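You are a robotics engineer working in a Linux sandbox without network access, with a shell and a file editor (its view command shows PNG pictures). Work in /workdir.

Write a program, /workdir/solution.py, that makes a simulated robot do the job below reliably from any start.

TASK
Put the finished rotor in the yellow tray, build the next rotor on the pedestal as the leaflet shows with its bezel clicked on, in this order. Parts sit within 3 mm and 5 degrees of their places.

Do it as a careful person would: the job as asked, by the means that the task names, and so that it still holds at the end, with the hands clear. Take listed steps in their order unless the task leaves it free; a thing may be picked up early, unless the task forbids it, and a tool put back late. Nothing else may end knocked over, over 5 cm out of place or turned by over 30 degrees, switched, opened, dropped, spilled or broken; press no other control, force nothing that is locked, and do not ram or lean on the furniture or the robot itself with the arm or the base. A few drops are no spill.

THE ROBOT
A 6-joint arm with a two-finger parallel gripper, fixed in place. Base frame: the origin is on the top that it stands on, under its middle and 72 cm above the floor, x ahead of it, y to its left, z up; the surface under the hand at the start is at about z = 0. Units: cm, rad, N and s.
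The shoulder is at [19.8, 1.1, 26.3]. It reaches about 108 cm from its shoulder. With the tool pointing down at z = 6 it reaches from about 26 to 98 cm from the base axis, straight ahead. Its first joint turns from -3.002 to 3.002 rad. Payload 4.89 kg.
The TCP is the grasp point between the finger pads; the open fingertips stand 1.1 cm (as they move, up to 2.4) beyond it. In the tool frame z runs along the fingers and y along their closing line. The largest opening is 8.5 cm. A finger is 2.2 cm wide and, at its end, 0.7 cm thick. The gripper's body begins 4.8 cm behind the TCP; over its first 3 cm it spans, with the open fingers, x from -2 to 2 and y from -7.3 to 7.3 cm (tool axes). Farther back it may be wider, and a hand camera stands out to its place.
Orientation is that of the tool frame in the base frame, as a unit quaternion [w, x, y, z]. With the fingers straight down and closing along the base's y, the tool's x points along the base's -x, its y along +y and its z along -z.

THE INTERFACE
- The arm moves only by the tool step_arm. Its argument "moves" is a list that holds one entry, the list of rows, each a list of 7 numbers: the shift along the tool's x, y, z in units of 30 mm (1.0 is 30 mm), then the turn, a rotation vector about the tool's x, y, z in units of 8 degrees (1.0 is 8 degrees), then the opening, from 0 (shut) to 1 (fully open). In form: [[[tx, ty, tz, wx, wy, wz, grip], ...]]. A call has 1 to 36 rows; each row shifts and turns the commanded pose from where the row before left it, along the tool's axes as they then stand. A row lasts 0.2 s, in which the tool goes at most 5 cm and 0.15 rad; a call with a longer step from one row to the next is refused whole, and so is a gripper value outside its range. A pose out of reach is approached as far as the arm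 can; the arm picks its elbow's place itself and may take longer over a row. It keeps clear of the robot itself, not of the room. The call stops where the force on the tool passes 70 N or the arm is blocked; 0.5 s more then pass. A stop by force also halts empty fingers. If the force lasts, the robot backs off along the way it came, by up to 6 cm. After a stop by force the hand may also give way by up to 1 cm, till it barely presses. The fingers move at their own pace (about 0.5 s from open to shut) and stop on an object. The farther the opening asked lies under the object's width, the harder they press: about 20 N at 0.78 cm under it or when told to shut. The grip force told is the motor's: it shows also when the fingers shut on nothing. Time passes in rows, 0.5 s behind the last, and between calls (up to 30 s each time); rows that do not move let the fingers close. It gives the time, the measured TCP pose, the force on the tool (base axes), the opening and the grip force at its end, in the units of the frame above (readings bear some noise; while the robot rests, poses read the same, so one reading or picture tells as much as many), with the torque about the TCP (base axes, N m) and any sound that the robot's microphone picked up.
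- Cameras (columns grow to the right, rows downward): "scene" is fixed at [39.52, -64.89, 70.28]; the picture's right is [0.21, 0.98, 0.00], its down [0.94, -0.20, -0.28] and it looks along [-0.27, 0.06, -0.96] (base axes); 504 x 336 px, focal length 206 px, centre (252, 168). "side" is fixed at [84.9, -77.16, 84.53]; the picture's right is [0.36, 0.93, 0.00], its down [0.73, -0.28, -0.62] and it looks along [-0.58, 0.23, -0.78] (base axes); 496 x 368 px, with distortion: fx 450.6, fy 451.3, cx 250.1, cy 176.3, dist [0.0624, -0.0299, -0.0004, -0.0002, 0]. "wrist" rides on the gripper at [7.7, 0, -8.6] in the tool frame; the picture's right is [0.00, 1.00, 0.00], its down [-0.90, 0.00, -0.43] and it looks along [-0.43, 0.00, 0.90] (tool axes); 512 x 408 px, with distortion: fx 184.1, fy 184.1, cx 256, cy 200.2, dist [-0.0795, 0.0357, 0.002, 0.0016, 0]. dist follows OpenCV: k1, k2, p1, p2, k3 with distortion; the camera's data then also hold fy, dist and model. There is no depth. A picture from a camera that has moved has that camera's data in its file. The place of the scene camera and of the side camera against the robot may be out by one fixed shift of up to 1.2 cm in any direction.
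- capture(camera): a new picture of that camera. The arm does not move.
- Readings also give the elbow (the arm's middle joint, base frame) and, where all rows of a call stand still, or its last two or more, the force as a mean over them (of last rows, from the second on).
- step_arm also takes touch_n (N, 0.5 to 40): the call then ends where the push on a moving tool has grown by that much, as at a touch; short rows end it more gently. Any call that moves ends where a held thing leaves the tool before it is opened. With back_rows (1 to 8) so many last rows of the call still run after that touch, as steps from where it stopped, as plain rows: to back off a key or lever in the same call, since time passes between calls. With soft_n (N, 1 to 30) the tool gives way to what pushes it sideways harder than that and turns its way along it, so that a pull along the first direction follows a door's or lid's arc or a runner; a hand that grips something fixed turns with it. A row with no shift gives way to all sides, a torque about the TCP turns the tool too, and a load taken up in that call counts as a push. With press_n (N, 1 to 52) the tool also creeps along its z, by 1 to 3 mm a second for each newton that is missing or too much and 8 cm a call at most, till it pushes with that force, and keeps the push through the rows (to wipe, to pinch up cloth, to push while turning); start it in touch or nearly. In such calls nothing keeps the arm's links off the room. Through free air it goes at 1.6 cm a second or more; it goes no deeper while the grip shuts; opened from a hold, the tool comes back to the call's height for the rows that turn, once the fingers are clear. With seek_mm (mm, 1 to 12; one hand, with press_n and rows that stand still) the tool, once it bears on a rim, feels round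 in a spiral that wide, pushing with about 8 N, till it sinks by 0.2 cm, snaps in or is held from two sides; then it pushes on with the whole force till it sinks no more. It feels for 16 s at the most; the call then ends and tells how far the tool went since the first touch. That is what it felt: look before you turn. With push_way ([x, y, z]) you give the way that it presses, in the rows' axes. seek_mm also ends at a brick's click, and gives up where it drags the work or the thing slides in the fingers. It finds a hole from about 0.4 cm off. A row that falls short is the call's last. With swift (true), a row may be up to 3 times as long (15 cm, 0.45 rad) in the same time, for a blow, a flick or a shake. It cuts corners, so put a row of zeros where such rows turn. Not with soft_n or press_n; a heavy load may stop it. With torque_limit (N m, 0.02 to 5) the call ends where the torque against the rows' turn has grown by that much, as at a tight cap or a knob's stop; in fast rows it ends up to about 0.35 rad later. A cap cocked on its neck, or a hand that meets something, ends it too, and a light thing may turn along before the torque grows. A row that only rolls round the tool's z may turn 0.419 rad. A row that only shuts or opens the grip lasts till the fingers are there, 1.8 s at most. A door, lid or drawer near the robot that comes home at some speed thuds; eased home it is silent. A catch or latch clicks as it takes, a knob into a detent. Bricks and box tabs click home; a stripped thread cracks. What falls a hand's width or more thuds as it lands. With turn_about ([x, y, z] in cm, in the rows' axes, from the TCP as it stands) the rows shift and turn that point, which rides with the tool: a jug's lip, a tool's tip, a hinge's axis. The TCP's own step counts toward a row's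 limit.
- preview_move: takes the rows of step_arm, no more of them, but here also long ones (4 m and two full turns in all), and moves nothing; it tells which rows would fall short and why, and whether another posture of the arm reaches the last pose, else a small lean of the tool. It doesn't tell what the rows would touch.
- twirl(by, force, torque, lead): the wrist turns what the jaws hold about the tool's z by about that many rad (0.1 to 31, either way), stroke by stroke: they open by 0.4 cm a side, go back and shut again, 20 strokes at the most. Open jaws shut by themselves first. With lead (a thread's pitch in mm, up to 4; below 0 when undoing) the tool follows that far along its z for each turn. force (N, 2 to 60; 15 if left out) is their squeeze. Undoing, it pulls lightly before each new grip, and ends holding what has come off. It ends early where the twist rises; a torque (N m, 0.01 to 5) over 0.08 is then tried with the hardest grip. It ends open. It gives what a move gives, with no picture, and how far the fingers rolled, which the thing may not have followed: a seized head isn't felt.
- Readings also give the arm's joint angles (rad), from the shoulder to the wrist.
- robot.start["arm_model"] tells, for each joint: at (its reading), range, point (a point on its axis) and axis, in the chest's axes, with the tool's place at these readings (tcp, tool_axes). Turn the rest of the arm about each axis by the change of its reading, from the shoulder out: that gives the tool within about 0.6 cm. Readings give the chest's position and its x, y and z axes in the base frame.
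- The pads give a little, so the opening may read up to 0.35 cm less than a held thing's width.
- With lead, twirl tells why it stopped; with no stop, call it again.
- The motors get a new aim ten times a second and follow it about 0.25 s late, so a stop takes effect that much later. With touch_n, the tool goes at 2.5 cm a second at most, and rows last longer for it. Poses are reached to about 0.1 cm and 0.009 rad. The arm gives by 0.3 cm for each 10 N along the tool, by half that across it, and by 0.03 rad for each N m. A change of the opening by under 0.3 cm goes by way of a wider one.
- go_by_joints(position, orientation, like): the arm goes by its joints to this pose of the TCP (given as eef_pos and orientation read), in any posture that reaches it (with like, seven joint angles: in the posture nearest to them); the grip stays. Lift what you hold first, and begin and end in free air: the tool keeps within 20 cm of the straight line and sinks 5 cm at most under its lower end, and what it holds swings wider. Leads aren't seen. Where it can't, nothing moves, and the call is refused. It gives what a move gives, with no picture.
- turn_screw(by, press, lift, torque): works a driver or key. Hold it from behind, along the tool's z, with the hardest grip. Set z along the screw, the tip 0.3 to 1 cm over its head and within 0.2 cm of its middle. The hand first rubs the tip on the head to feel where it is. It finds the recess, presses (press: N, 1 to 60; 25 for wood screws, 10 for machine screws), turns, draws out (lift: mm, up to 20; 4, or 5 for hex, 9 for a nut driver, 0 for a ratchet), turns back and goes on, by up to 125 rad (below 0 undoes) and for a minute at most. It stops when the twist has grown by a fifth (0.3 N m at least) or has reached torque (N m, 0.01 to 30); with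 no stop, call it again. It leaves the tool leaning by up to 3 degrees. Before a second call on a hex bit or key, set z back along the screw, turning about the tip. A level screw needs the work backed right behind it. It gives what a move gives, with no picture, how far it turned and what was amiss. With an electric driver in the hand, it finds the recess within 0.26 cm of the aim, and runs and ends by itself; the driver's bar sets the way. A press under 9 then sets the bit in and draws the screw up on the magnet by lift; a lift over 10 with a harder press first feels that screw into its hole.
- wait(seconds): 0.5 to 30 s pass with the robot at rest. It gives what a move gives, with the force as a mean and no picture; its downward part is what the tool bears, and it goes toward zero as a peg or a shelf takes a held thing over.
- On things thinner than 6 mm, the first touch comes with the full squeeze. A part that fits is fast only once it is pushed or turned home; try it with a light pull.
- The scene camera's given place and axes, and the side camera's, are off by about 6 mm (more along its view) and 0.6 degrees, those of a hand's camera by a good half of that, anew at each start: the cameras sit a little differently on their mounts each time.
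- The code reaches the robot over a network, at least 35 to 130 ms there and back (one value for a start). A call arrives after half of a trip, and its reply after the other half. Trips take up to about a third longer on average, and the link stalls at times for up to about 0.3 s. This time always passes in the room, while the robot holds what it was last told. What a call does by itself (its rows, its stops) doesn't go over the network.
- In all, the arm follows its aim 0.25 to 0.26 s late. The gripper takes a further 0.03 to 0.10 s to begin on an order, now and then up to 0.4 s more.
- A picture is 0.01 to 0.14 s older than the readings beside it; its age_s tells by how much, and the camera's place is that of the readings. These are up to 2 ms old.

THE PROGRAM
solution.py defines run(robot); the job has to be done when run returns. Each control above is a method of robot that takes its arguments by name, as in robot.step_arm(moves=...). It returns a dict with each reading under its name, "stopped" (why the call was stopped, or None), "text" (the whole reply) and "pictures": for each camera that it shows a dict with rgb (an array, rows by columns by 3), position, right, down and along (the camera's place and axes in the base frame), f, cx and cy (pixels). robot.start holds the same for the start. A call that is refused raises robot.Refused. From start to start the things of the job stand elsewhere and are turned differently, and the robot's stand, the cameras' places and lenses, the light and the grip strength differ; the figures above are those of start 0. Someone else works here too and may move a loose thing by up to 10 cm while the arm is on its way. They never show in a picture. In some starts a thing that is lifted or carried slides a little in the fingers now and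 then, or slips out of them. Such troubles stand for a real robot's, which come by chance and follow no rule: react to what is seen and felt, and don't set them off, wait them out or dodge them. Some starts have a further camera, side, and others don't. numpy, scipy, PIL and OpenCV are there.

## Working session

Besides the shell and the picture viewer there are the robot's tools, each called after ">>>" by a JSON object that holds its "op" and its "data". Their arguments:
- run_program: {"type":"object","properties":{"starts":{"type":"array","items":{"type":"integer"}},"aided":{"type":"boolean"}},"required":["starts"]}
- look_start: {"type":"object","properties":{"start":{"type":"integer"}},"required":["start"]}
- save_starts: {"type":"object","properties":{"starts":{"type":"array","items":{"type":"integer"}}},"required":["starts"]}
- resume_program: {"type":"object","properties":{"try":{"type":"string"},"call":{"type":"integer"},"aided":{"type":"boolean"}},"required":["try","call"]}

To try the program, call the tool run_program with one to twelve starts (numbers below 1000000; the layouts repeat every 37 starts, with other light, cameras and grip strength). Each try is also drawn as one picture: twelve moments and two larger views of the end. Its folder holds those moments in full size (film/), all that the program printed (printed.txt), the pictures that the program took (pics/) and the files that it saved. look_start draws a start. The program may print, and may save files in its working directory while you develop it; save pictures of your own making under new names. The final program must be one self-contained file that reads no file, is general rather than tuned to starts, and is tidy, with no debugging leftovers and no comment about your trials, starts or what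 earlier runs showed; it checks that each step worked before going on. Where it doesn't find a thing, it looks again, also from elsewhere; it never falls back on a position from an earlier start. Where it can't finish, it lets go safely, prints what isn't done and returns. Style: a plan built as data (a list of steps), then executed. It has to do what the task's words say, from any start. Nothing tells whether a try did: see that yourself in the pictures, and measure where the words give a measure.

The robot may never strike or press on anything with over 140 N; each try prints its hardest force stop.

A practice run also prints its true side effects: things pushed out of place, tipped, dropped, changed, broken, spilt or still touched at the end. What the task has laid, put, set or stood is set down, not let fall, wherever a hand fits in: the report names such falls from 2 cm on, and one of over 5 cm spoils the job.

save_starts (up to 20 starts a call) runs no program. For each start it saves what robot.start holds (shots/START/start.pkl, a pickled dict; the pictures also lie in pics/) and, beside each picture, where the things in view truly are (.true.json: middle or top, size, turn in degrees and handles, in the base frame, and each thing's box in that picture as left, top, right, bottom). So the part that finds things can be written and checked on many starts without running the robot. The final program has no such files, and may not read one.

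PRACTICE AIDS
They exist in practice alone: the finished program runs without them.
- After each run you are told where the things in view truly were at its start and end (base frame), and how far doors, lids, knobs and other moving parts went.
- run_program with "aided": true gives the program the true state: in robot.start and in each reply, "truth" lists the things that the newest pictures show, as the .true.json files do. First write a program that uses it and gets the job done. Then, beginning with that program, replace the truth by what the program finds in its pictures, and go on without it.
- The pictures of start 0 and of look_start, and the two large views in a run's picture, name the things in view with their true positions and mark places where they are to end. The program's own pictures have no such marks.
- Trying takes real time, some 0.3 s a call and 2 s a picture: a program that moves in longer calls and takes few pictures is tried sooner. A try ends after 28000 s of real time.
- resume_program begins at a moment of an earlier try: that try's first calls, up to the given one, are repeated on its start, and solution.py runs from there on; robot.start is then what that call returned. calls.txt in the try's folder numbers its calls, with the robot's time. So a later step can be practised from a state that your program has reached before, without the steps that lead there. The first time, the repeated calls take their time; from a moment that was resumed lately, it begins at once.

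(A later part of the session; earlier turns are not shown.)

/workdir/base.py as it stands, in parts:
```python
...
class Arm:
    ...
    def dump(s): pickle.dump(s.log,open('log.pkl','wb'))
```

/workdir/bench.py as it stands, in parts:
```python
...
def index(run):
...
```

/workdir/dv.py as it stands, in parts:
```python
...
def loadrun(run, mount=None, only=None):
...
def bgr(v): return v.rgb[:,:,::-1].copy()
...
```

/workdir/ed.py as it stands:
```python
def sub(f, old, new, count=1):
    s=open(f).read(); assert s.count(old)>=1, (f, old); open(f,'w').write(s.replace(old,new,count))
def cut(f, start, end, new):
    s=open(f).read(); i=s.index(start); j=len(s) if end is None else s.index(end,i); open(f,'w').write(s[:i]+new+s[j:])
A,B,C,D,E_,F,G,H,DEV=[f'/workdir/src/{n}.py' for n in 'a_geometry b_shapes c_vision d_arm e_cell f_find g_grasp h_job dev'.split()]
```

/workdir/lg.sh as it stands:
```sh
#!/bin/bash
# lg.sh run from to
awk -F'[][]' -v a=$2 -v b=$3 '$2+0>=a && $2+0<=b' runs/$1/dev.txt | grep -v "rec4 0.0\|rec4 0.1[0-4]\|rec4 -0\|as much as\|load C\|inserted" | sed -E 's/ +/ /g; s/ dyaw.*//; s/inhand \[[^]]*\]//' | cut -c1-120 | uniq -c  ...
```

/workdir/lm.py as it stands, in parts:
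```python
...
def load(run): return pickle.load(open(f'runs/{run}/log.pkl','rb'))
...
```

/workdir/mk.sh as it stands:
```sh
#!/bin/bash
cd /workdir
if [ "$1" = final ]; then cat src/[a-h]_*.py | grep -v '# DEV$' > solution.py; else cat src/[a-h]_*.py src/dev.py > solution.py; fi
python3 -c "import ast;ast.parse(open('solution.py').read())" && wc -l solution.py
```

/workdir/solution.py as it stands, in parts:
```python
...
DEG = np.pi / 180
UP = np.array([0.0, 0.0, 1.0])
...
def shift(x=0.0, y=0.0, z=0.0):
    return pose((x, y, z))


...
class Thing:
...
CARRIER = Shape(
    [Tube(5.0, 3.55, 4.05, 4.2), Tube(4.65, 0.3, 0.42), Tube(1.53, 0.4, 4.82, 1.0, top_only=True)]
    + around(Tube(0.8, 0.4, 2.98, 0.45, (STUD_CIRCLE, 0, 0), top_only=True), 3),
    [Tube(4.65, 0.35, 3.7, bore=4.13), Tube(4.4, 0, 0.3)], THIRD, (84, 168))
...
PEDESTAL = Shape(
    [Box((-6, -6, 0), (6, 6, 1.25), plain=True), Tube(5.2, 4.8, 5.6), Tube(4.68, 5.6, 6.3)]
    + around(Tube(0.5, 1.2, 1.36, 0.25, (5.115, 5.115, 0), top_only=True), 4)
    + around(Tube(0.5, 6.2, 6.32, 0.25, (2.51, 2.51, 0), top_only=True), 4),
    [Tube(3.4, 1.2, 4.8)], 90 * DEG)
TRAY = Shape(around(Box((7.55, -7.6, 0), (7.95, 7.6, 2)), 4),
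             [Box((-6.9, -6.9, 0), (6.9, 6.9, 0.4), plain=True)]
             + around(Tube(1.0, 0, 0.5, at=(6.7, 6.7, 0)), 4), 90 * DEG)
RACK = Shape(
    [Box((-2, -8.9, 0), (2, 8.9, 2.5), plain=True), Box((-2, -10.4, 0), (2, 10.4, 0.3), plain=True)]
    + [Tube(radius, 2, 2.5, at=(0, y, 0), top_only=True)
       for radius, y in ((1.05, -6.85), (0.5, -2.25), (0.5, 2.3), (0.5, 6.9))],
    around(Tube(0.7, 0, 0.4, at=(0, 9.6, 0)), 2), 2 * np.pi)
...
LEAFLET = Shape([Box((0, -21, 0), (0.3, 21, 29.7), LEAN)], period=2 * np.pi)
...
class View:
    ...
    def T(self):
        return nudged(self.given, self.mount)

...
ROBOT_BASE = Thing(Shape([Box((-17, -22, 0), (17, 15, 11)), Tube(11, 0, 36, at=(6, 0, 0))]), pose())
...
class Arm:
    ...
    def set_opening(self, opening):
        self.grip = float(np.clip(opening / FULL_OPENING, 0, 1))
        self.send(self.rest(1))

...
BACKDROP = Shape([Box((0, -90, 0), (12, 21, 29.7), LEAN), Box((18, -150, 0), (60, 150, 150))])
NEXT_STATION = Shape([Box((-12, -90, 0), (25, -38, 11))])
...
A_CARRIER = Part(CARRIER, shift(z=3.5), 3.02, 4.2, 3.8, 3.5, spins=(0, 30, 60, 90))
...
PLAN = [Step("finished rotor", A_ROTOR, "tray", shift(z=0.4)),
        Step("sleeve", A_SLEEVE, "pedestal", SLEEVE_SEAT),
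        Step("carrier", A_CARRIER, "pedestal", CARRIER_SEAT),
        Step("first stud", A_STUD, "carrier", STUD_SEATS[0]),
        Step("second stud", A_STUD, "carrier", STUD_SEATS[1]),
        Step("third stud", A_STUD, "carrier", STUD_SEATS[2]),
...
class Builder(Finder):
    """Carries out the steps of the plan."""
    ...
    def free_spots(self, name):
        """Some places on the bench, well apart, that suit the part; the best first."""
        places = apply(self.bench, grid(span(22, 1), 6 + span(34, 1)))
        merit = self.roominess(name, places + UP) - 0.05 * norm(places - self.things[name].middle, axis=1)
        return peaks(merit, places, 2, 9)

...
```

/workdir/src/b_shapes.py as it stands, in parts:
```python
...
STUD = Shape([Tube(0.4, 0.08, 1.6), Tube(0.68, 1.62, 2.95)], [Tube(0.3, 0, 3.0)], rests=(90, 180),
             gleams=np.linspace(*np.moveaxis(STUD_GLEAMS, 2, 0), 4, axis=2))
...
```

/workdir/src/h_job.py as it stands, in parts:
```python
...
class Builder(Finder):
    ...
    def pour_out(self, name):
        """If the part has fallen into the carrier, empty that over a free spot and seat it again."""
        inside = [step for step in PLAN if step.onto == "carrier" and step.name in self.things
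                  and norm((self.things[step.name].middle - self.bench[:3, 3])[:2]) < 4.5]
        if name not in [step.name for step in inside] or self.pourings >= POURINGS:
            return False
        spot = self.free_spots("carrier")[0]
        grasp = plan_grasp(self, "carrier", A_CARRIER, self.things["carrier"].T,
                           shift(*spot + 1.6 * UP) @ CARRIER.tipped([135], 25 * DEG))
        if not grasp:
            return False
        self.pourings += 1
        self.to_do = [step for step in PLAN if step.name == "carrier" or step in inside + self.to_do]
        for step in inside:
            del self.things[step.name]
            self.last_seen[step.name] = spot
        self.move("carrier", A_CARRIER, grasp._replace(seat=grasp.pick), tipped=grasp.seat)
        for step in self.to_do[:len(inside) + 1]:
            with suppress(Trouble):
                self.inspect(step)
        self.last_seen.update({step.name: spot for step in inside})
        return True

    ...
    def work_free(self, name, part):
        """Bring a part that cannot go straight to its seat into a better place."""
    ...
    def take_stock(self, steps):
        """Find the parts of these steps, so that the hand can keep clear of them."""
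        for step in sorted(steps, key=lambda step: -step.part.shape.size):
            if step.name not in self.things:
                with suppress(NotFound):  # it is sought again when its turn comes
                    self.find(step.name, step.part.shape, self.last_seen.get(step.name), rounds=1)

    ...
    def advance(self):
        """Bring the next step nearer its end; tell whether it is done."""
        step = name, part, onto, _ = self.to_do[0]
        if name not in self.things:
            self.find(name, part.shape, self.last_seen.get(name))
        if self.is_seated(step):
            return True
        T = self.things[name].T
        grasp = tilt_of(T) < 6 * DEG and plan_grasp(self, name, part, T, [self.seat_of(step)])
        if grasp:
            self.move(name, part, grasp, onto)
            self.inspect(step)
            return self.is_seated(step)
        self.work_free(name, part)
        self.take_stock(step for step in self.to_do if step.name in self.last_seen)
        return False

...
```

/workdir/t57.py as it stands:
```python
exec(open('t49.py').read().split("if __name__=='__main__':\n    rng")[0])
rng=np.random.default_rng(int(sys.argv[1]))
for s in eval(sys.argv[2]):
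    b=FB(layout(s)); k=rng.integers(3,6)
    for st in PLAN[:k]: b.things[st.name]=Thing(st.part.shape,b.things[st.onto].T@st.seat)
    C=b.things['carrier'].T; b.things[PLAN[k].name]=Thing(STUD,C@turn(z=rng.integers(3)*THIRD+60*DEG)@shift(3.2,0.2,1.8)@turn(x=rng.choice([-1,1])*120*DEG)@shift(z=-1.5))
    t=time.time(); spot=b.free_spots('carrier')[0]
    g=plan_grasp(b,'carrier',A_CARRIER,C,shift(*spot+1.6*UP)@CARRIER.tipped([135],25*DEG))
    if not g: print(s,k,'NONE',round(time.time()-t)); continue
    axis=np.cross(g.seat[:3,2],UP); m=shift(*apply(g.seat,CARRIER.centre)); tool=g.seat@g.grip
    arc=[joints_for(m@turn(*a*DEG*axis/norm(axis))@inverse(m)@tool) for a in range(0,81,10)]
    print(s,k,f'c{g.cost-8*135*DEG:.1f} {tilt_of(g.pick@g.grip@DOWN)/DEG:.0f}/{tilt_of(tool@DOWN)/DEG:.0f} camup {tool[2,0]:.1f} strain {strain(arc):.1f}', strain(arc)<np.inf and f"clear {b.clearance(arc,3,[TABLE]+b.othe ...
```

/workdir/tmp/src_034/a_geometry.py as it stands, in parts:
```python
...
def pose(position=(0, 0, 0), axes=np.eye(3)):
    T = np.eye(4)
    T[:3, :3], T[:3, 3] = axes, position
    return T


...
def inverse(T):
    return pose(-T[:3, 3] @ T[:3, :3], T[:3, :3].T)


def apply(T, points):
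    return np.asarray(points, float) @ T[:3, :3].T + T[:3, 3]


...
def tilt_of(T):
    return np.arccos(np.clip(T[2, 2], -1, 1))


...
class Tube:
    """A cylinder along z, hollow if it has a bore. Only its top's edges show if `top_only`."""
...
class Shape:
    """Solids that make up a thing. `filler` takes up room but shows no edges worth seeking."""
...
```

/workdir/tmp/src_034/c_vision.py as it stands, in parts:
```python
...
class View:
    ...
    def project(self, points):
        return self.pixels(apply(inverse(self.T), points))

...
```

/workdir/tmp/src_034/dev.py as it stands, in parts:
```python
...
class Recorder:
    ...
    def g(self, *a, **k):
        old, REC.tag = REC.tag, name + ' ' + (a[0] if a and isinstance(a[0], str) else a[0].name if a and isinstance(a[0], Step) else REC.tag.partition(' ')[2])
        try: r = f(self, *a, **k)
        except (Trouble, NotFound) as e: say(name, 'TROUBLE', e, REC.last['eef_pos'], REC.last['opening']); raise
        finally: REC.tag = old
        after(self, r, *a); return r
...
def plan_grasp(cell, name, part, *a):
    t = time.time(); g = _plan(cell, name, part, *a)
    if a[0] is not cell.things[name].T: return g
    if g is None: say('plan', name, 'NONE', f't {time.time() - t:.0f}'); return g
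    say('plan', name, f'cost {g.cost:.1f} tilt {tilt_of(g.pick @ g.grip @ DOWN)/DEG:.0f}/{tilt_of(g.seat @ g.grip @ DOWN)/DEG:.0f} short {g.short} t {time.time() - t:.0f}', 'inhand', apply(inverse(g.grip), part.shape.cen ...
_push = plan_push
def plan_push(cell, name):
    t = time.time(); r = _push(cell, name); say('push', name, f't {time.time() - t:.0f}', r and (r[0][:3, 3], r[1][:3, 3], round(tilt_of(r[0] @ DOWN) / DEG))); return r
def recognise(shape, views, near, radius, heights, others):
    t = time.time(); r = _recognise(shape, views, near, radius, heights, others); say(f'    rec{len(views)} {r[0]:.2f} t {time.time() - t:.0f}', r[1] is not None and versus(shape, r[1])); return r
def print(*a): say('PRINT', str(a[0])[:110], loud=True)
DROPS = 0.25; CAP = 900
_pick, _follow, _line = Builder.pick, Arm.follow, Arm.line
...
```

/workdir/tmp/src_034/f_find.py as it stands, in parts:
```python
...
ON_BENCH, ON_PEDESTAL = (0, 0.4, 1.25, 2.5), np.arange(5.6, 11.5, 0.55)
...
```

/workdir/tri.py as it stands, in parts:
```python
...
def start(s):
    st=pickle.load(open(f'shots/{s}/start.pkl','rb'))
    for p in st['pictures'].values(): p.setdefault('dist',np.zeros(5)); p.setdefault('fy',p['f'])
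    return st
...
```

```bash
cd /workdir && python3 - <<'E'
from ed import *
cut(H,'''        spot = self.free_spots("carrier")[0]
''','''        self.pourings += 1''','''        spot, home = self.free_spots("carrier")[0], self.things["carrier"].T
        for tilt in 135, 120:
            tipped = shift(*spot + 1.6 * UP) @ CARRIER.tipped([tilt], 25 * DEG)
            grasp = plan_grasp(self, "carrier", A_CARRIER, home, tipped)
            if grasp:
                break
        else:
            return False
''')
E
sed -i "s/    g=plan_grasp(b,'carrier',A_CARRIER,C,shift(\*spot+1.6\*UP)@CARRIER.tipped(\[135\],25\*DEG))/    g=plan_grasp(b,'carrier',A_CARRIER,C,shift(*spot+1.6*UP)@CARRIER.tipped([135],25*DEG)) or plan_grasp(b,'carrier',A_CARRIER,C,shift(*spot+1.6*UP)@CARRIER.tipped([120],25*DEG))/; s/k=rng.integers(3,6)/k=5/" t57.py
cat > mkres.py <<'E'
# mkres.py RUN call(of a capture before the moment) first_step_index name x y z : dev build that starts with the knowledge of that run
import sys,pickle,os,numpy as np
run,call,k=sys.argv[1],int(sys.argv[2]),int(sys.argv[3])
e=[e for e in pickle.load(open(f'runs/{run}/log.pkl','rb')) if e['call']>=call][0]
os.system('./mk.sh')
last={sys.argv[4]:list(map(float,sys.argv[5:8]))} if len(sys.argv)>4 else {}
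open('solution.py','a').write(f'''
def _restore(s):
    SH = {{st.name: st.part.shape for st in PLAN}}; SH.update(pedestal=PEDESTAL, rack=RACK, tray=TRAY, leaflet=LEAFLET)
    s.things = {{n: Thing(SH[n], np.array(T)) for n, T in { {n:T.tolist() for n,T in e['things'].items()} }.items()}}
    s.arm.mount[:] = {e['mount'].tolist()}; s.bench = s.things['pedestal'].T; del s.to_do[:{k}]
    s.room = [ROBOT_BASE, Thing(BACKDROP, s.things['leaflet'].T), Thing(NEXT_STATION, s.bench)]
    s.last_seen = {{n: np.array(p) for n, p in {last}.items()}}
    for n in s.last_seen: s.things.pop(n, None)
    s.arm.set_opening(0)
    return True
Builder.look_over = _restore
''')
print(list(e['things']))
E
sed -i 's/^DROPS = 0.25; CAP = 900/DROPS = 0.0; CAP = 900/' src/dev.py
(timeout 300 python3 t57.py 1 '(8,28,32,3,7)' > tmp/o1.txt 2>&1 &) ; timeout 300 python3 t57.py 3 '(0,15,23,10,14)' > tmp/o2.txt 2>&1; sleep 10; cat tmp/o1.txt tmp/o2.txt; python3 mkres.py 034_start24 296 4 "second stud" 71.43 -25.5 17.1
```

```text
8 5 c3.4 50/75 camup 0.9 strain 0.0 clear 1.4 jump 0.24 t11
28 5 c3.4 50/75 camup 0.9 strain 0.0 clear 1.4 jump 0.24 t11
32 5 c3.4 50/75 camup 0.9 strain 0.0 clear 1.4 jump 0.24 t12
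0 5 c7.9 60/80 camup 0.9 strain 0.0 clear 0.7 jump 0.27 t6
15 5 c3.3 40/84 camup 0.9 strain 1.2 clear 0.7 jump 0.39 t12
23 5 c7.9 60/80 camup 0.9 strain 0.0 clear 0.7 jump 0.27 t5
10 5 c7.5 60/80 camup 0.9 strain 0.0 clear 0.7 jump 0.26 t6
14 5 c7.9 60/80 camup 0.9 strain 0.0 clear 0.7 jump 0.27 t6
1743 solution.py
['pedestal', 'leaflet', 'rack', 'tray', 'bezel', 'hub', 'third stud', 'finished rotor', 'sleeve', 'carrier', 'first stud']
```

>>> {"op": "resume_program", "data": {"try": "034_start24", "call": 293, "aided": true}}

```text
start 24: the program crashed; ended at 492 s after 0 calls; force stops 0; side effects: none; picture: runs/035_start24/film.png
truly, at the start (base frame, cm): finished rotor middle [74.0, -26.8, 9.5], turned -180.0 degrees; yellow tray top [88.8, -25.9, 0.4], turned 92.0 degrees; aluminium sleeve middle [60.3, -17.6, 2.1], turned -153.0 degrees; moulded carrier middle [49.5, -39.7, 2.4], turned -81.0 degrees; drive stud middle [72.6, -42.3, 1.5], turned 151.0 degrees; drive stud middle [62.7, -37.5, 1.5], turned 12.0 degrees; drive stud middle [58.5, -31.9, 1.5], turned 150.0 degrees; steel hub middle [72.8, -19.5, 2.2], turned -178.0 degrees; tabbed bezel middle [107.9, -19.6, 1.4], turned -58.0 degrees; baffle nut middle [32.0, -24.8, 0.8], turned 180.0 degrees
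truly, at the end (base frame, cm): finished rotor middle [88.6, -26.0, 4.3], turned 151.0 degrees; yellow tray top [88.8, -25.9, 0.4], turned 92.0 degrees; aluminium sleeve middle [74.1, -26.8, 7.7], turned -151.0 degrees; moulded carrier middle [74.1, -26.9, 8.7], turned -60.0 degrees; drive stud middle [72.6, -42.3, 1.5], turned 151.0 degrees; drive stud middle [71.7, -29.1, 8.1], turned 178.0 degrees; drive stud middle [76.6, -25.4, 9.1], turned -137.0 degrees; steel hub middle [72.8, -19.5, 2.2], turned -178.0 degrees; tabbed bezel middle [107.9, -19.6, 1.4], turned -58.0 degrees; yellow tray middle [88.8, -25.9, 1.0], turned 92.0 degrees; leaflet middle [78.0, -58.2, 13.3], turned 180.0 degrees; baffle nut middle [32.0, -24.8, 0.8], turned 180.0 degrees; filter bowl middle [32.0, -37.8, 4.7], turned 180.0 degrees
Traceback (most recent call last):
  File "solution.py", line 1740, in run
    REC = Recorder(robot); t = time.time(); REC.drop = None; REC.rng = np.random.default_rng(int(robot.start['pictures']['wrist']['rgb'].sum()))
                                                                                                 ~~~~~~~~~~~~~~~~~~~~~~~^^^^^^^^^
KeyError: 'wrist'
```

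```bash
cd /workdir && python3 - <<'E'
from ed import *
sub(DEV,"np.random.default_rng(int(robot.start['pictures']['wrist']['rgb'].sum()))","np.random.default_rng()")
E
python3 mkres.py 034_start24 296 4 "second stud" 71.43 -25.5 17.1
```

```text
1743 solution.py
['pedestal', 'leaflet', 'rack', 'tray', 'bezel', 'hub', 'third stud', 'finished rotor', 'sleeve', 'carrier', 'first stud']
```

>>> {"op": "resume_program", "data": {"try": "034_start24", "call": 293, "aided": true}}

```text
start 24: the program ran to its end; ended at 2688 s after 900 calls; force stops 0; side effects: none; picture: runs/036_start24/film.png
truly, at the start (base frame, cm): finished rotor middle [74.0, -26.8, 9.5], turned -180.0 degrees; yellow tray top [88.8, -25.9, 0.4], turned 92.0 degrees; aluminium sleeve middle [60.3, -17.6, 2.1], turned -153.0 degrees; moulded carrier middle [49.5, -39.7, 2.4], turned -81.0 degrees; drive stud middle [72.6, -42.3, 1.5], turned 151.0 degrees; drive stud middle [62.7, -37.5, 1.5], turned 12.0 degrees; drive stud middle [58.5, -31.9, 1.5], turned 150.0 degrees; steel hub middle [72.8, -19.5, 2.2], turned -178.0 degrees; tabbed bezel middle [107.9, -19.6, 1.4], turned -58.0 degrees; baffle nut middle [32.0, -24.8, 0.8], turned 180.0 degrees
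truly, at the end (base frame, cm): finished rotor middle [88.6, -26.0, 4.3], turned 151.0 degrees; yellow tray top [88.8, -25.9, 0.4], turned 92.0 degrees; aluminium sleeve middle [74.0, -26.9, 7.7], turned -152.0 degrees; moulded carrier middle [74.0, -26.9, 8.7], turned -61.0 degrees; drive stud middle [72.6, -42.3, 1.5], turned 151.0 degrees; drive stud middle [72.9, -28.8, 8.3], turned -152.0 degrees; drive stud middle [57.3, -29.0, 0.7], turned -128.0 degrees; steel hub middle [72.8, -19.5, 2.2], turned -178.0 degrees; tabbed bezel middle [107.9, -19.6, 1.4], turned -58.0 degrees; leaflet middle [78.0, -58.2, 13.3], turned 180.0 degrees; yellow tray middle [88.8, -25.9, 1.0], turned 92.0 degrees; filter bowl middle [32.0, -37.8, 4.7], turned 180.0 degrees; baffle nut middle [32.0, -24.8, 0.8], turned 180.0 degrees
[326] PRINT first stud: the fingers did not get hold of it
EXC ^^^^^^^^^^^^^^^^^^^^^^^^^^^^^^^^^^^^^^^^^^
  File "solution.py", line 1671, in call
    if s.calls >= CAP: raise RuntimeError('cap')
                       ^^^^^^^^^^^^^^^^^^^^^^^^^
RuntimeError: cap

[900] end 2687.8 pics 376 real 3137 cpu 565 MB 413
```

```bash
cd /workdir; ./lg.sh 036_start24 0 400 | head -70
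```

```text
[11] rec4 0.48 t 32 at [ 71.6 -29.09 8.09] err [-0.1 0.01 -0.01] tilt 114.3/122
[19] rec8 0.36 t 11 at [ 71.77 -29.22 8.26] err [ 0.07 -0.12 0.16] tilt 100.7/122
[158] find second stud at [ 71.77 -29.22 8.26] err [ 0.07 -0.12 0.16] tilt 100.7/122
[158] plan second stud NONE t 4
[158] plan second stud NONE t 7
[158] plan second stud NONE t 0
[158] plan carrier cost 23.9 tilt 60/75 short 0 t 7  to [ 52.61 -25.83 8. ] 135
[161] there carrier [0.38 0.38 0.76] at [ 74.05 -26.87 8.68] err [-0.05 0.03 -0.02] tilt 0.0/0
[199] SEAT carrier 0.62 off [ 0.1 0.01 -0.04] tilt 0.0 yaw 119.4 at [ 74. -26.91 8.67] err [ 0. -0.01 -0.03] tilt 0.0/0
[206] inspect TROUBLE it is not seen in its seat [76.54, -23.9, 17.6] 0.0
[213] inspect TROUBLE it is not seen in its seat [72.01, -26.86, 17.61] 0.0
[230] rec4 1.24 t 1 at [ 55.16 -27.69 1.5 ] err [0.06 0.01 0. ] tilt 180.0/180
[238] rec8 1.21 t 2 at [ 55.13 -27.71 1.5 ] err [ 0.03 -0.01 0. ] tilt 180.0/180
[238] find first stud at [ 55.13 -27.71 1.5 ] err [ 0.03 -0.01 0. ] tilt 180.0/180
[255] rec4 0.30 t 5 at [ 73.02 -43.38 1.45] err [ 0.42 -1.08 -0.05] tilt 171.2/0
[263] rec8 0.15 t 7 at [ 73.03 -43.4 1.37] err [ 0.43 -1.1 -0.13] tilt 171.6/0
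[311] find TROUBLE the second stud is not in sight [53.63, -26.95, 9.47] 0.0
[311] plan first stud cost 24.5 tilt 30/60 short 0 t 2  to [ 55.05 -26.77 0.68] 90
[314] there first stud [0.3 0.3 1. ] at [ 55.13 -27.71 1.5 ] err [ 0.03 -0.01 0. ] tilt 180.0/180
[323] pick TROUBLE the fingers did not get hold of it [53.84, -26.44, 2.9] 0.0
[326] PRINT first stud: the fingers did not get hold of it
[344] rec4 1.22 t 1 at [ 57.44 -28.94 1.5 ] err [ 0.04 -0.04 0. ] tilt 180.0/180
[352] rec8 1.27 t 2 at [ 57.42 -28.93 1.5 ] err [ 0.02 -0.03 0. ] tilt 180.0/180
[352] find first stud at [ 57.42 -28.93 1.5 ] err [ 0.02 -0.03 0. ] tilt 180.0/180
[352] plan first stud cost 24.5 tilt 30/60 short 0 t 2  to [ 55.06 -27.77 0.68] 90
[355] there first stud [0.27 0.27 1. ] at [ 57.42 -28.93 1.5 ] err [ 0.02 -0.03 0. ] tilt 180.0/180
[385] rec4 1.16 t 1 at [ 54. -28.83 0.68] err [ 0. -0.03 -0.02] tilt 90.0/90
[393] rec8 1.00 t 2 at [ 54. -28.82 0.68] err [ 0. -0.02 -0.02] tilt 90.0/90
[393] find first stud at [ 54. -28.82 0.68] err [ 0. -0.02 -0.02] tilt 90.0/90
File "solution.py", line 1741, in run
try: _run(REC)
~~~~^^^^^
File "solution.py", line 1650, in run
builder.persist(builder.to_do[0].name, builder.advance)
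~~~~~~~~~~~~~~~^^^^^^^^^^^^^^^^^^^^^^^^^^^^^^^^^^^^^^^^
File "solution.py", line 1636, in persist
if attempt():
~~~~~~~^^
File "solution.py", line 1629, in advance
self.take_stock(step for step in self.to_do if step.name in self.last_seen)
~~~~~~~~~~~~~~~^^^^^^^^^^^^^^^^^^^^^^^^^^^^^^^^^^^^^^^^^^^^^^^^^^^^^^^^^^^^
File "solution.py", line 1607, in take_stock
self.find(step.name, step.part.shape, self.last_seen.get(step.name), rounds=1)
~~~~~~~~~^^^^^^^^^^^^^^^^^^^^^^^^^^^^^^^^^^^^^^^^^^^^^^^^^^^^^^^^^^^^^^^^^^^^^
File "solution.py", line 1698, in g
try: r = f(self, *a, **k)
~^^^^^^^^^^^^^^^
File "solution.py", line 1138, in find
best = max(best, self.examine(shape, *lead), key=lambda option: option[0])
~~~~~~~~~~~~^^^^^^^^^^^^^^
File "solution.py", line 1115, in examine
views = self.close_up(shape, place, SIDES)
File "solution.py", line 1083, in close_up
views = self.look_around(place, 14 + 1.2 * shape.size, np.add(sides, (self.swing, 0)))
File "solution.py", line 954, in look_around
return [self.look(target, distance, heading, slope * DEG, spots)
~~~~~~~~~^^^^^^^^^^^^^^^^^^^^^^^^^^^^^^^^^^^^^^^^^^^^^^^
File "solution.py", line 937, in look
and self.travel(tools[k])):
~~~~~~~~~~~^^^^^^^^^^
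File "solution.py", line 920, in travel
arrived = self.arm.follow(path, np.clip(np.min([gap[:-2], gap[1:-1], gap[2:]], 0), 0.8, 4.5))
File "solution.py", line 1729, in follow
if not (REC.drop and self.load): return _follow(self, path, steps)
~~~~~~~^^^^^^^^^^^^^^^^^^^
File "solution.py", line 794, in follow
return self.send(self.rows([posture(q)[0] for q in path], steps) + self.rest(1))
~~~~~~~~~^^^^^^^^^^^^^^^^^^^^^^^^^^^^^^^^^^^^^^^^^^^^^^^^^^^^^^^^^^^^^^^^
File "solution.py", line 781, in send
self.note(self.robot.step_arm(moves=[rows[first:first + 36]], **options))
```

View /workdir/runs/036_start24/film.png

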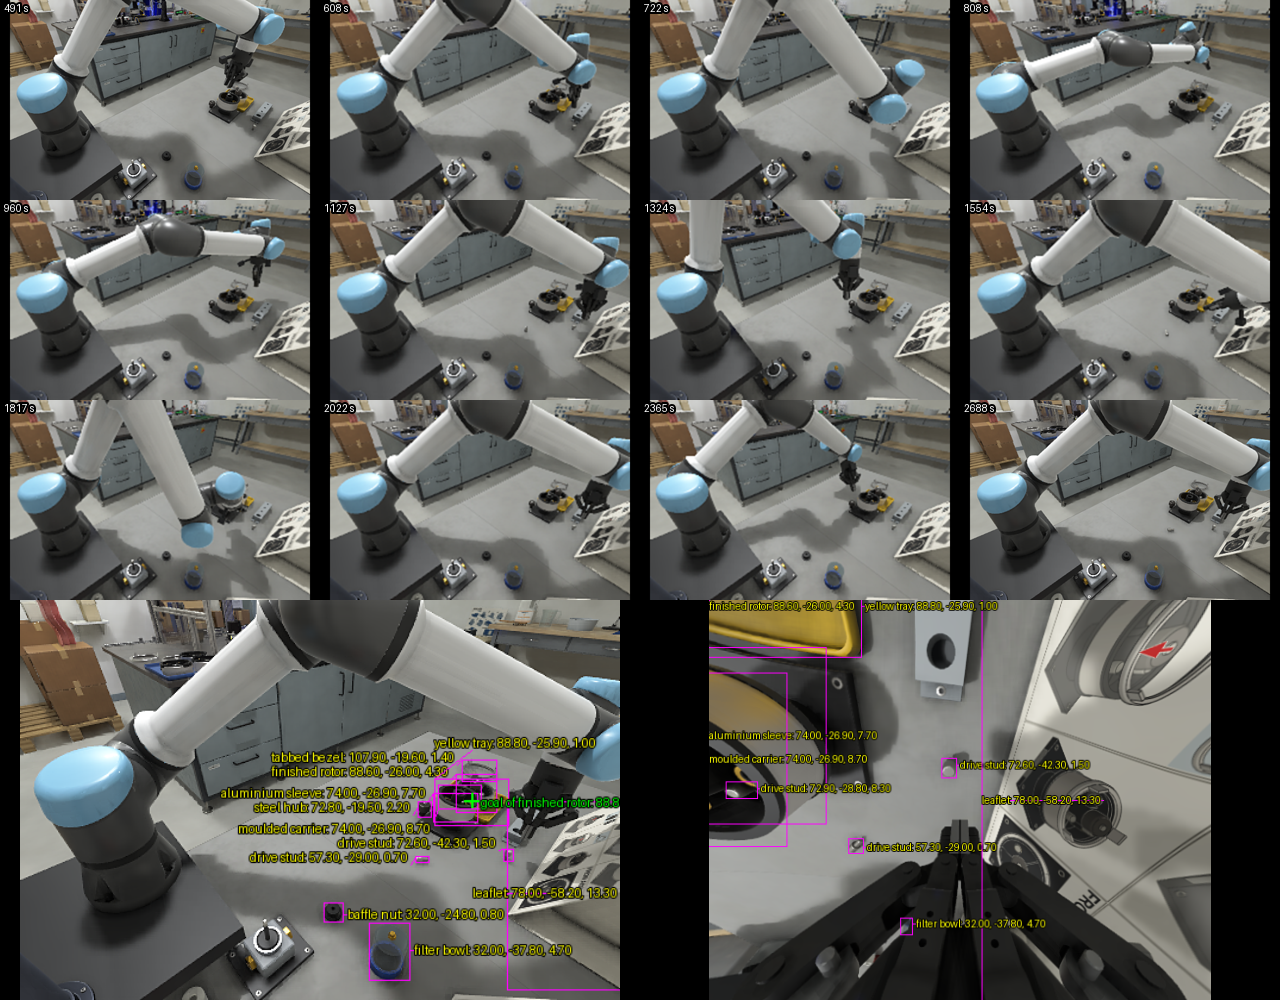

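```bash
cd /workdir && grep '^\[' runs/036_start24/dev.txt | awk -F'[][]' '$2+0>392' | grep -v "rec[48]\|as much as\|there " | sed -E 's/ +/ /g; s/ dyaw.*//' | cut -c1-150 | head -40; grep -A12 "^\[161\]" runs/036_start24/dev.txt | cut -c1-170; python3 - <<'E'
exec(open('bench.py').read().split("if __name__")[0])
V=loadrun('036_start24',None,only=lambda e:160<e['call']<=213)
print([(v.call,v.tag) for v in V])
ims=[]
for v in V[:8]:
    u=v.project(np.array((74,-26.9,10.))) if 'measure' not in v.tag else np.array([256,260.]); im=cv2.getRectSubPix(bgr(v),(170,170),tuple(map(float,u)))
    ims.append(cv2.resize((255*(im/255.)**0.6).astype(np.uint8),(320,320),interpolation=cv2.INTER_CUBIC))
cv2.imwrite('tmp/a.png',np.vstack([np.hstack(ims[i:i+4]) for i in range(0,8,4)]))
E
```

```text
[393] find first stud at [ 54. -28.82 0.68] err [ 0. -0.02 -0.02] tilt 90.0/90
[466] find TROUBLE the second stud is not in sight [49.0, -34.44, 11.9] 0.0
[466] plan first stud cost 4.8 tilt 50/40 short 0 t 0 inhand [0.21 0. 2.86] to [ 54. -28.83 0. ] 0
[477] load C 0.00 o1.36 at [ 53.89 -28.83 4.72] err [-0.11 -0.03 4.02] tilt 0.2/90
[484] inserted [0.01 0.01 0.46] [ 0.12 -0.03 -0. ] 0
[504] find first stud at [ 54.12 -28.86 1.5 ] err [0.02 0.04 0. ] tilt 0.0/0
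[593] find TROUBLE the second stud is not in sight [45.54, -35.23, 9.33] 0.0
[593] plan first stud cost 2.2 tilt 0/0 short 0.8 t 1 inhand [0. 0. 3.31] to [ 76.5 -25.51 7.56] 0
[603] load C 0.00 o1.35 at [ 76.51 -25.56 13.74] err [ 3.91 16.74 12.24] tilt 0.3/0
[611] inserted [ 0.01 -0.04 1.78] [ 0.01 -0.1 0.8 ] 0
[621] SEAT first stud 0.57 off [ 0.03 -0.02 0.08] tilt 0.0 yaw 0.0 at [ 76.56 -25.54 9.14] err [0.06 0.06 0.04] tilt 0.0/0
[792] find second stud at [ 72.91 -28.78 8.36] err [0.01 0.02 0.06] tilt 179.4/180
[792] plan second stud NONE t 4
[792] plan second stud NONE t 7
[792] plan second stud NONE t 0
[792] plan carrier cost 23.9 tilt 60/75 short 0 t 7 inhand [1.54 0. 2.74] to [ 52.61 -25.83 8. ] 135
[809] load C 0.14 o3.0 at [ 73.94 -26.91 14.79] err [-0.06 -0.11 -0.21] tilt 0.3/3
[821] load B 0.21 o3.0 at [ 74.37 -26.92 14.32] err [0.27 0.08 0.02] tilt 2.5/3
[826] inserted [ 0.05 -0.03 3.58] [0.24 0.12 0.08] 1
[836] SEAT carrier 0.62 off [ 0.1 -0.01 -0.01] tilt 0.0 yaw 119.2 at [ 73.98 -26.91 8.7 ] err [-0.02 -0.01 0. ] tilt 0.0/0
[843] inspect TROUBLE it is not seen in its seat [76.3, -23.85, 17.67] 0.0
[850] inspect TROUBLE it is not seen in its seat [71.48, -25.64, 20.4] 0.0
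[875] find first stud at [ 57.29 -29.01 0.68] err [-0.01 -0.01 -0.02] tilt 90.0/90
[900] Traceback (most recent call last):
[900] end 2687.8 pics 376 real 3137 cpu 565 MB 413
[161]   there carrier [0.38 0.38 0.76] at [ 74.05 -26.87   8.68] err [-0.05  0.03 -0.02] tilt 0.0/0 dyaw -0.2
[180]   load C 0.21 o3.01 at [ 74.09 -26.97  15.42] err [-0.01 -0.07  0.02] tilt 0.5/1 dyaw 0.6 inhand [ 1.45 -0.    2.73]
[189]    ! step_arm stopped in row 26: the force on the tool changed by as much as was ask   [72.53, -27.74, 11.34] [0.6, -0.4, 0.5] 3.01
[189]   inserted [0.01 0.04 3.61] [-0.1  -0.05  0.04] 0
[199] SEAT carrier 0.62 off [ 0.1   0.01 -0.04] tilt 0.0 yaw 119.4 at [ 74.   -26.91   8.67] err [ 0.   -0.01 -0.03] tilt 0.0/0 dyaw 0.5
[206] inspect TROUBLE it is not seen in its seat [76.54, -23.9, 17.6] 0.0
[213] inspect TROUBLE it is not seen in its seat [72.01, -26.86, 17.61] 0.0
[230]     rec4 1.24 t 1 at [ 55.16 -27.69   1.5 ] err [0.06 0.01 0.  ] tilt 180.0/180 dyaw 0.0
[238]     rec8 1.21 t 2 at [ 55.13 -27.71   1.5 ] err [ 0.03 -0.01  0.  ] tilt 180.0/180 dyaw 0.0
[238] find first stud at [ 55.13 -27.71   1.5 ] err [ 0.03 -0.01  0.  ] tilt 180.0/180 dyaw 0.0
[247]     rec4 0.00 t 5 False
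[255]     rec4 0.30 t 5 at [ 73.02 -43.38   1.45] err [ 0.42 -1.08 -0.05] tilt 171.2/0 dyaw 0.0
[263]     rec8 0.15 t 7 at [ 73.03 -43.4    1.37] err [ 0.43 -1.1  -0.13] tilt 171.6/0 dyaw 0.0
[(161, 'still_there carrier'), (180, 'measure_load '), (195, 'inspect carrier'), (197, 'inspect carrier'), (199, 'inspect carrier'), (202, 'inspect first stud'), (204, 'inspect first stud'), (206, 'inspect first stud'), (209, 'inspect second stud'), (211, 'inspect second stud'), (213, 'inspect second stud')]
```

View /workdir/tmp/a.png

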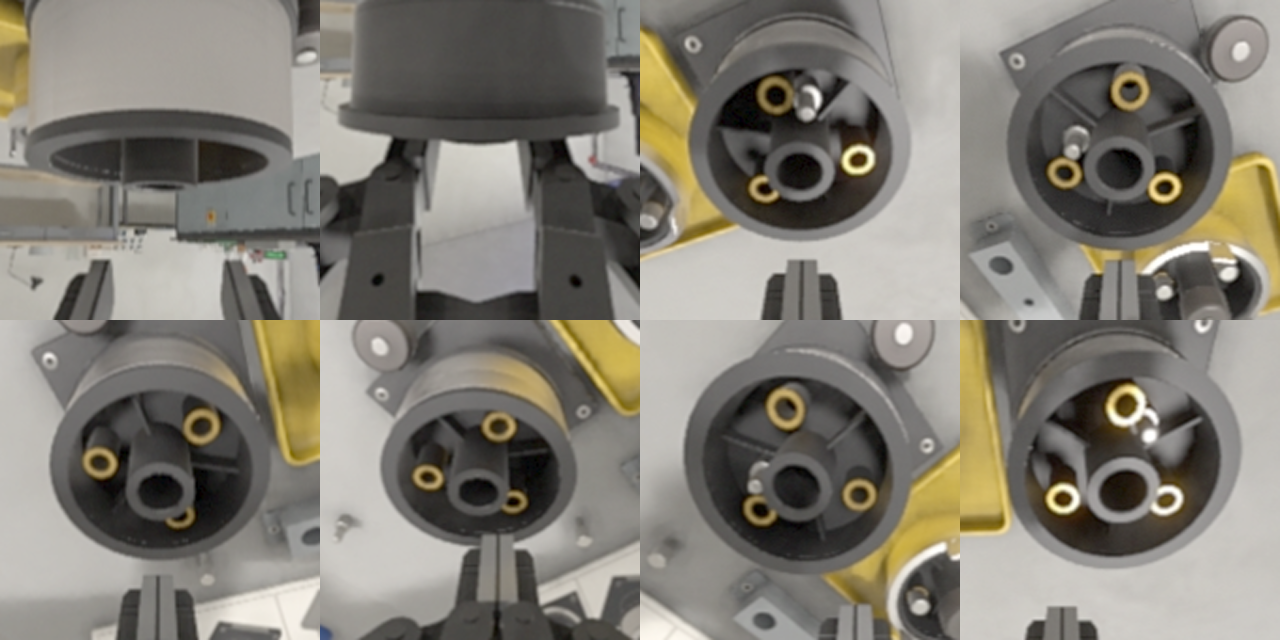

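```bash
cd /workdir && python3 - <<'E'
from ed import *
cut(H,'''        spot, home = self.free_spots("carrier")[0]''','''        self.pourings += 1''','''        spot = self.free_spots("carrier")[0]
        grasp = plan_pour(self, name, A_CARRIER, spot)
        if not grasp:
            return False
''')
sub(H,'''        self.work_free(name, part)
        self.take_stock(step for step in self.to_do if step.name in self.last_seen)
''','''        known = set(self.things)
        self.work_free(name, part)
        self.take_stock(step for step in self.to_do if step.name in known)
''')
sub(G,"def plan_push(cell, name):",'''def plan_pour(cell, name, carrier, spot):
    """A grasp that tips the carrier over the spot and leaves the named part a way out, or None."""
    for radius, tilt in product((2.0, 1.0), (135, 120)):
        scene = copy(cell)
        way_out = Thing(Shape([Tube(radius, 0, 6)]), pose(cell.things[name].middle))
        scene.things = {**cell.things, name: way_out}
        grasp = plan_grasp(scene, "carrier", carrier, cell.things["carrier"].T,
                           shift(*spot + 1.6 * UP) @ carrier.shape.tipped([tilt], 25 * DEG))
        if grasp:
            return grasp
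    return None


def plan_push(cell, name):''')
E
python3 - <<'E'
s=open('/workdir/t57.py').read()
i=s.index("    g=plan_grasp"); j=s.index("\n",i)
s=s[:i]+"    g=plan_pour(b,PLAN[k].name,A_CARRIER,spot)"+s[j:]
s=s.replace("k=5","k=rng.integers(3,6)").replace("print(s,k,f'c{g.cost-8*135*DEG:.1f}","rel=apply(g.seat@inverse(g.pick),b.things[PLAN[k].name].middle)-m[:3,3]; print(s,k,f'T{tilt_of(g.seat)/DEG:.0f} studz {rel[2]:.1f}")
open('/workdir/t57.py','w').write(s)
E
(timeout 400 python3 t57.py 1 'range(0,37,4)' > tmp/o1.txt 2>&1 &) ; timeout 400 python3 t57.py 3 'range(1,37,4)' > tmp/o2.txt 2>&1; sleep 20; cat tmp/o1.txt tmp/o2.txt
```

```text
0 4 T120 studz -1.2 60/83 camup 0.6 strain 0.0 clear 1.1 jump 0.21 t8
4 5 NONE 9
8 5 T120 studz -1.2 60/66 camup -0.8 strain 0.1 clear 0.7 jump 0.19 t6
12 3 T135 studz -0.8 60/80 camup 0.9 strain 0.2 clear 0.9 jump 0.25 t4
16 3 T135 studz -0.8 60/80 camup 0.9 strain 0.0 clear 0.9 jump 0.27 t4
20 4 T120 studz -1.2 60/83 camup 0.6 strain 0.1 clear 1.1 jump 0.24 t8
24 3 T120 studz -1.2 40/84 camup 0.9 strain 0.0 clear 1.8 jump 0.26 t6
28 5 T120 studz -1.2 60/66 camup -0.8 strain 0.1 clear 0.7 jump 0.19 t6
1 5 NONE 9
5 3 T135 studz -0.8 60/80 camup 0.9 strain 0.0 clear 0.9 jump 0.28 t4
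9 5 T120 studz -1.2 60/83 camup 0.6 strain 0.0 clear 1.0 jump 0.16 t6
13 3 T135 studz -0.8 60/80 camup 0.9 strain 0.0 clear 0.9 jump 0.27 t4
17 4 T120 studz -1.2 60/66 camup -0.8 strain 0.1 clear 0.7 jump 0.19 t8
21 3 T135 studz -0.8 60/80 camup 0.9 strain 0.0 clear 0.9 jump 0.27 t4
25 3 T120 studz -1.2 50/75 camup 0.9 strain 0.0 clear 1.8 jump 0.24 t6
29 4 T135 studz -0.8 60/80 camup 0.9 strain 0.0 clear 0.9 jump 0.28 t3
33 4 T135 studz -0.8 60/80 camup 0.9 strain 0.0 clear 0.8 jump 0.27 t4
```

```bash
cd /workdir && sed -i 's/^DROPS = 0.0; CAP = 900/DROPS = 0.0; CAP = 110/' src/dev.py && python3 mkres.py 036_start24 161 4
```

```text
1753 solution.py
['pedestal', 'leaflet', 'rack', 'tray', 'bezel', 'hub', 'third stud', 'finished rotor', 'sleeve', 'carrier']
```

>>> {"op": "resume_program", "data": {"try": "034_start24", "call": 293, "aided": true}}

```text
start 24: the program ran to its end; ended at 729 s after 110 calls; force stops 0; side effects: none; picture: runs/037_start24/film.png
truly, at the start (base frame, cm): finished rotor middle [74.0, -26.8, 9.5], turned -180.0 degrees; yellow tray top [88.8, -25.9, 0.4], turned 92.0 degrees; aluminium sleeve middle [60.3, -17.6, 2.1], turned -153.0 degrees; moulded carrier middle [49.5, -39.7, 2.4], turned -81.0 degrees; drive stud middle [72.6, -42.3, 1.5], turned 151.0 degrees; drive stud middle [62.7, -37.5, 1.5], turned 12.0 degrees; drive stud middle [58.5, -31.9, 1.5], turned 150.0 degrees; steel hub middle [72.8, -19.5, 2.2], turned -178.0 degrees; tabbed bezel middle [107.9, -19.6, 1.4], turned -58.0 degrees; baffle nut middle [32.0, -24.8, 0.8], turned 180.0 degrees
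truly, at the end (base frame, cm): finished rotor middle [88.6, -26.0, 4.3], turned 151.0 degrees; yellow tray top [88.8, -25.9, 0.4], turned 92.0 degrees; aluminium sleeve middle [74.1, -26.8, 7.7], turned -151.0 degrees; moulded carrier middle [74.1, -26.9, 8.7], turned -60.0 degrees; drive stud middle [72.6, -42.3, 1.5], turned 151.0 degrees; drive stud middle [76.6, -25.4, 9.1], turned -137.0 degrees; steel hub middle [72.8, -19.5, 2.2], turned -178.0 degrees; tabbed bezel middle [107.9, -19.6, 1.4], turned -58.0 degrees; leaflet middle [78.0, -58.2, 13.3], turned 180.0 degrees; yellow tray middle [88.8, -25.9, 1.0], turned 92.0 degrees; filter bowl middle [32.0, -37.8, 4.7], turned 180.0 degrees
EXC         ~~~~~~~~~~~~~~~~~~^^^^^^^^^^^^^^^^
  File "solution.py", line 1681, in call
    if s.calls >= CAP: raise RuntimeError('cap')
                       ^^^^^^^^^^^^^^^^^^^^^^^^^
RuntimeError: cap

[110] end 728.8 pics 53 real 362 cpu 54 MB 235
```

```bash
cd /workdir && python3 - <<'E'
exec(open('bench.py').read().split("if __name__")[0])
V=loadrun('034_start24',None,only=lambda e:295<e['call']<=303); e=V[0].e
m,T=recognise(STUD,V,np.array([71.7,-29.1,8.1]),0.8,ON_PEDESTAL,[Thing(SH[n],T) for n,T in e['things'].items()]); print(m,apply(T,STUD.centre))
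e['things']['second stud']=T; os.makedirs('runs/x_state',exist_ok=True); pickle.dump([e],open('runs/x_state/log.pkl','wb'))
E
sed -i 's/CAP = 110/CAP = 100/' src/dev.py; python3 mkres.py x_state 0 4
```

```text
0.7624836123382486 [ 71.685 -29.101   8.241]
1753 solution.py
['pedestal', 'leaflet', 'rack', 'tray', 'bezel', 'hub', 'third stud', 'finished rotor', 'sleeve', 'carrier', 'first stud', 'second stud']
```

>>> {"op": "resume_program", "data": {"try": "034_start24", "call": 293, "aided": true}}

```text
start 24: the program ran to its end; ended at 754 s after 100 calls; force stops 0; side effects: none; picture: runs/038_start24/film.png
truly, at the start (base frame, cm): finished rotor middle [74.0, -26.8, 9.5], turned -180.0 degrees; yellow tray top [88.8, -25.9, 0.4], turned 92.0 degrees; aluminium sleeve middle [60.3, -17.6, 2.1], turned -153.0 degrees; moulded carrier middle [49.5, -39.7, 2.4], turned -81.0 degrees; drive stud middle [72.6, -42.3, 1.5], turned 151.0 degrees; drive stud middle [62.7, -37.5, 1.5], turned 12.0 degrees; drive stud middle [58.5, -31.9, 1.5], turned 150.0 degrees; steel hub middle [72.8, -19.5, 2.2], turned -178.0 degrees; tabbed bezel middle [107.9, -19.6, 1.4], turned -58.0 degrees; baffle nut middle [32.0, -24.8, 0.8], turned 180.0 degrees
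truly, at the end (base frame, cm): finished rotor middle [88.6, -26.0, 4.3], turned 151.0 degrees; yellow tray top [88.8, -25.9, 0.4], turned 92.0 degrees; aluminium sleeve middle [74.0, -26.8, 7.7], turned -151.0 degrees; moulded carrier middle [74.0, -26.8, 8.7], turned -63.0 degrees; drive stud middle [72.6, -42.3, 1.5], turned 151.0 degrees; drive stud middle [76.6, -25.5, 9.1], turned -142.0 degrees; steel hub middle [72.8, -19.5, 2.2], turned -178.0 degrees; tabbed bezel middle [107.9, -19.6, 1.4], turned -58.0 degrees; leaflet middle [78.0, -58.2, 13.3], turned 180.0 degrees; yellow tray middle [88.8, -25.9, 1.0], turned 92.0 degrees; filter bowl middle [32.0, -37.8, 4.7], turned 180.0 degrees; baffle nut middle [32.0, -24.8, 0.8], turned 180.0 degrees
[13]    ! step_arm stopped in row 8: the held thing left the tool; the commanded pose is    [70.28, -27.05, 20.37] [0.7, 0.8, -0.5] 0.0
[16] PRINT second stud: it has left the hand
EXC         ~~~~~~~~~~~~~~~~~~^^^^^^^^^^^^^^^^
  File "solution.py", line 1681, in call
    if s.calls >= CAP: raise RuntimeError('cap')
                       ^^^^^^^^^^^^^^^^^^^^^^^^^
RuntimeError: cap

[100] end 754.0 pics 41 real 426 cpu 79 MB 233
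```

```bash
cd /workdir; grep '^\[' runs/038_start24/dev.txt | sed -E 's/ +/ /g; s/ dyaw.*//' | cut -c1-150 | head -40
```

```text
[2] plan second stud NONE t 4
[2] plan second stud NONE t 7
[2] plan second stud NONE t 0
[2] plan carrier NONE t 4
[2] plan carrier cost 22.6 tilt 50/75 short 0 t 4 inhand [1.43 0. 2.98] to [ 52.95 -25.02 7.96] 120
[5] there carrier [0.4 0.4 0.8] at [ 74.05 -26.87 8.68] err [-0.05 0.03 -0.02] tilt 0.0/0
[13] ! step_arm stopped in row 8: the held thing left the tool; the commanded pose is [70.28, -27.05, 20.37] [0.7, 0.8, -0.5] 0.0
[16] PRINT second stud: it has left the hand
[26] rec4 1.52 t 5 at [ 74.01 -26.79 8.64] err [ 0.01 0.01 -0.06] tilt 0.0/0
[26] find carrier at [ 74.01 -26.79 8.64] err [ 0.01 0.01 -0.06] tilt 0.0/0
[43] rec4 0.22 t 5 at [ 72.97 -43.38 1.58] err [ 0.37 -1.08 0.08] tilt 170.7/0
[51] rec8 0.20 t 7 at [ 73. -43.42 1.51] err [ 0.4 -1.12 0.01] tilt 171.4/0
[59] rec4 0.05 t 6 at [ 72.47 -33.8 1.32] err [-0.13 8.5 -0.18] tilt 20.5/0
[67] rec4 0.00 t 5 False
[75] rec4 0.00 t 4 False
[83] rec4 0.03 t 5 at [ 70.57 -28.8 2.59] err [-6.03 -3.3 -6.51] tilt 45.2/0
[91] rec4 0.00 t 5 at [ 68.83 -30.41 2.27] err [-2.77 -1.21 -5.73] tilt 40.3/117
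[99] rec4 0.00 t 5 False
[100] Traceback (most recent call last):
[100] end 754.0 pics 41 real 426 cpu 79 MB 233
```

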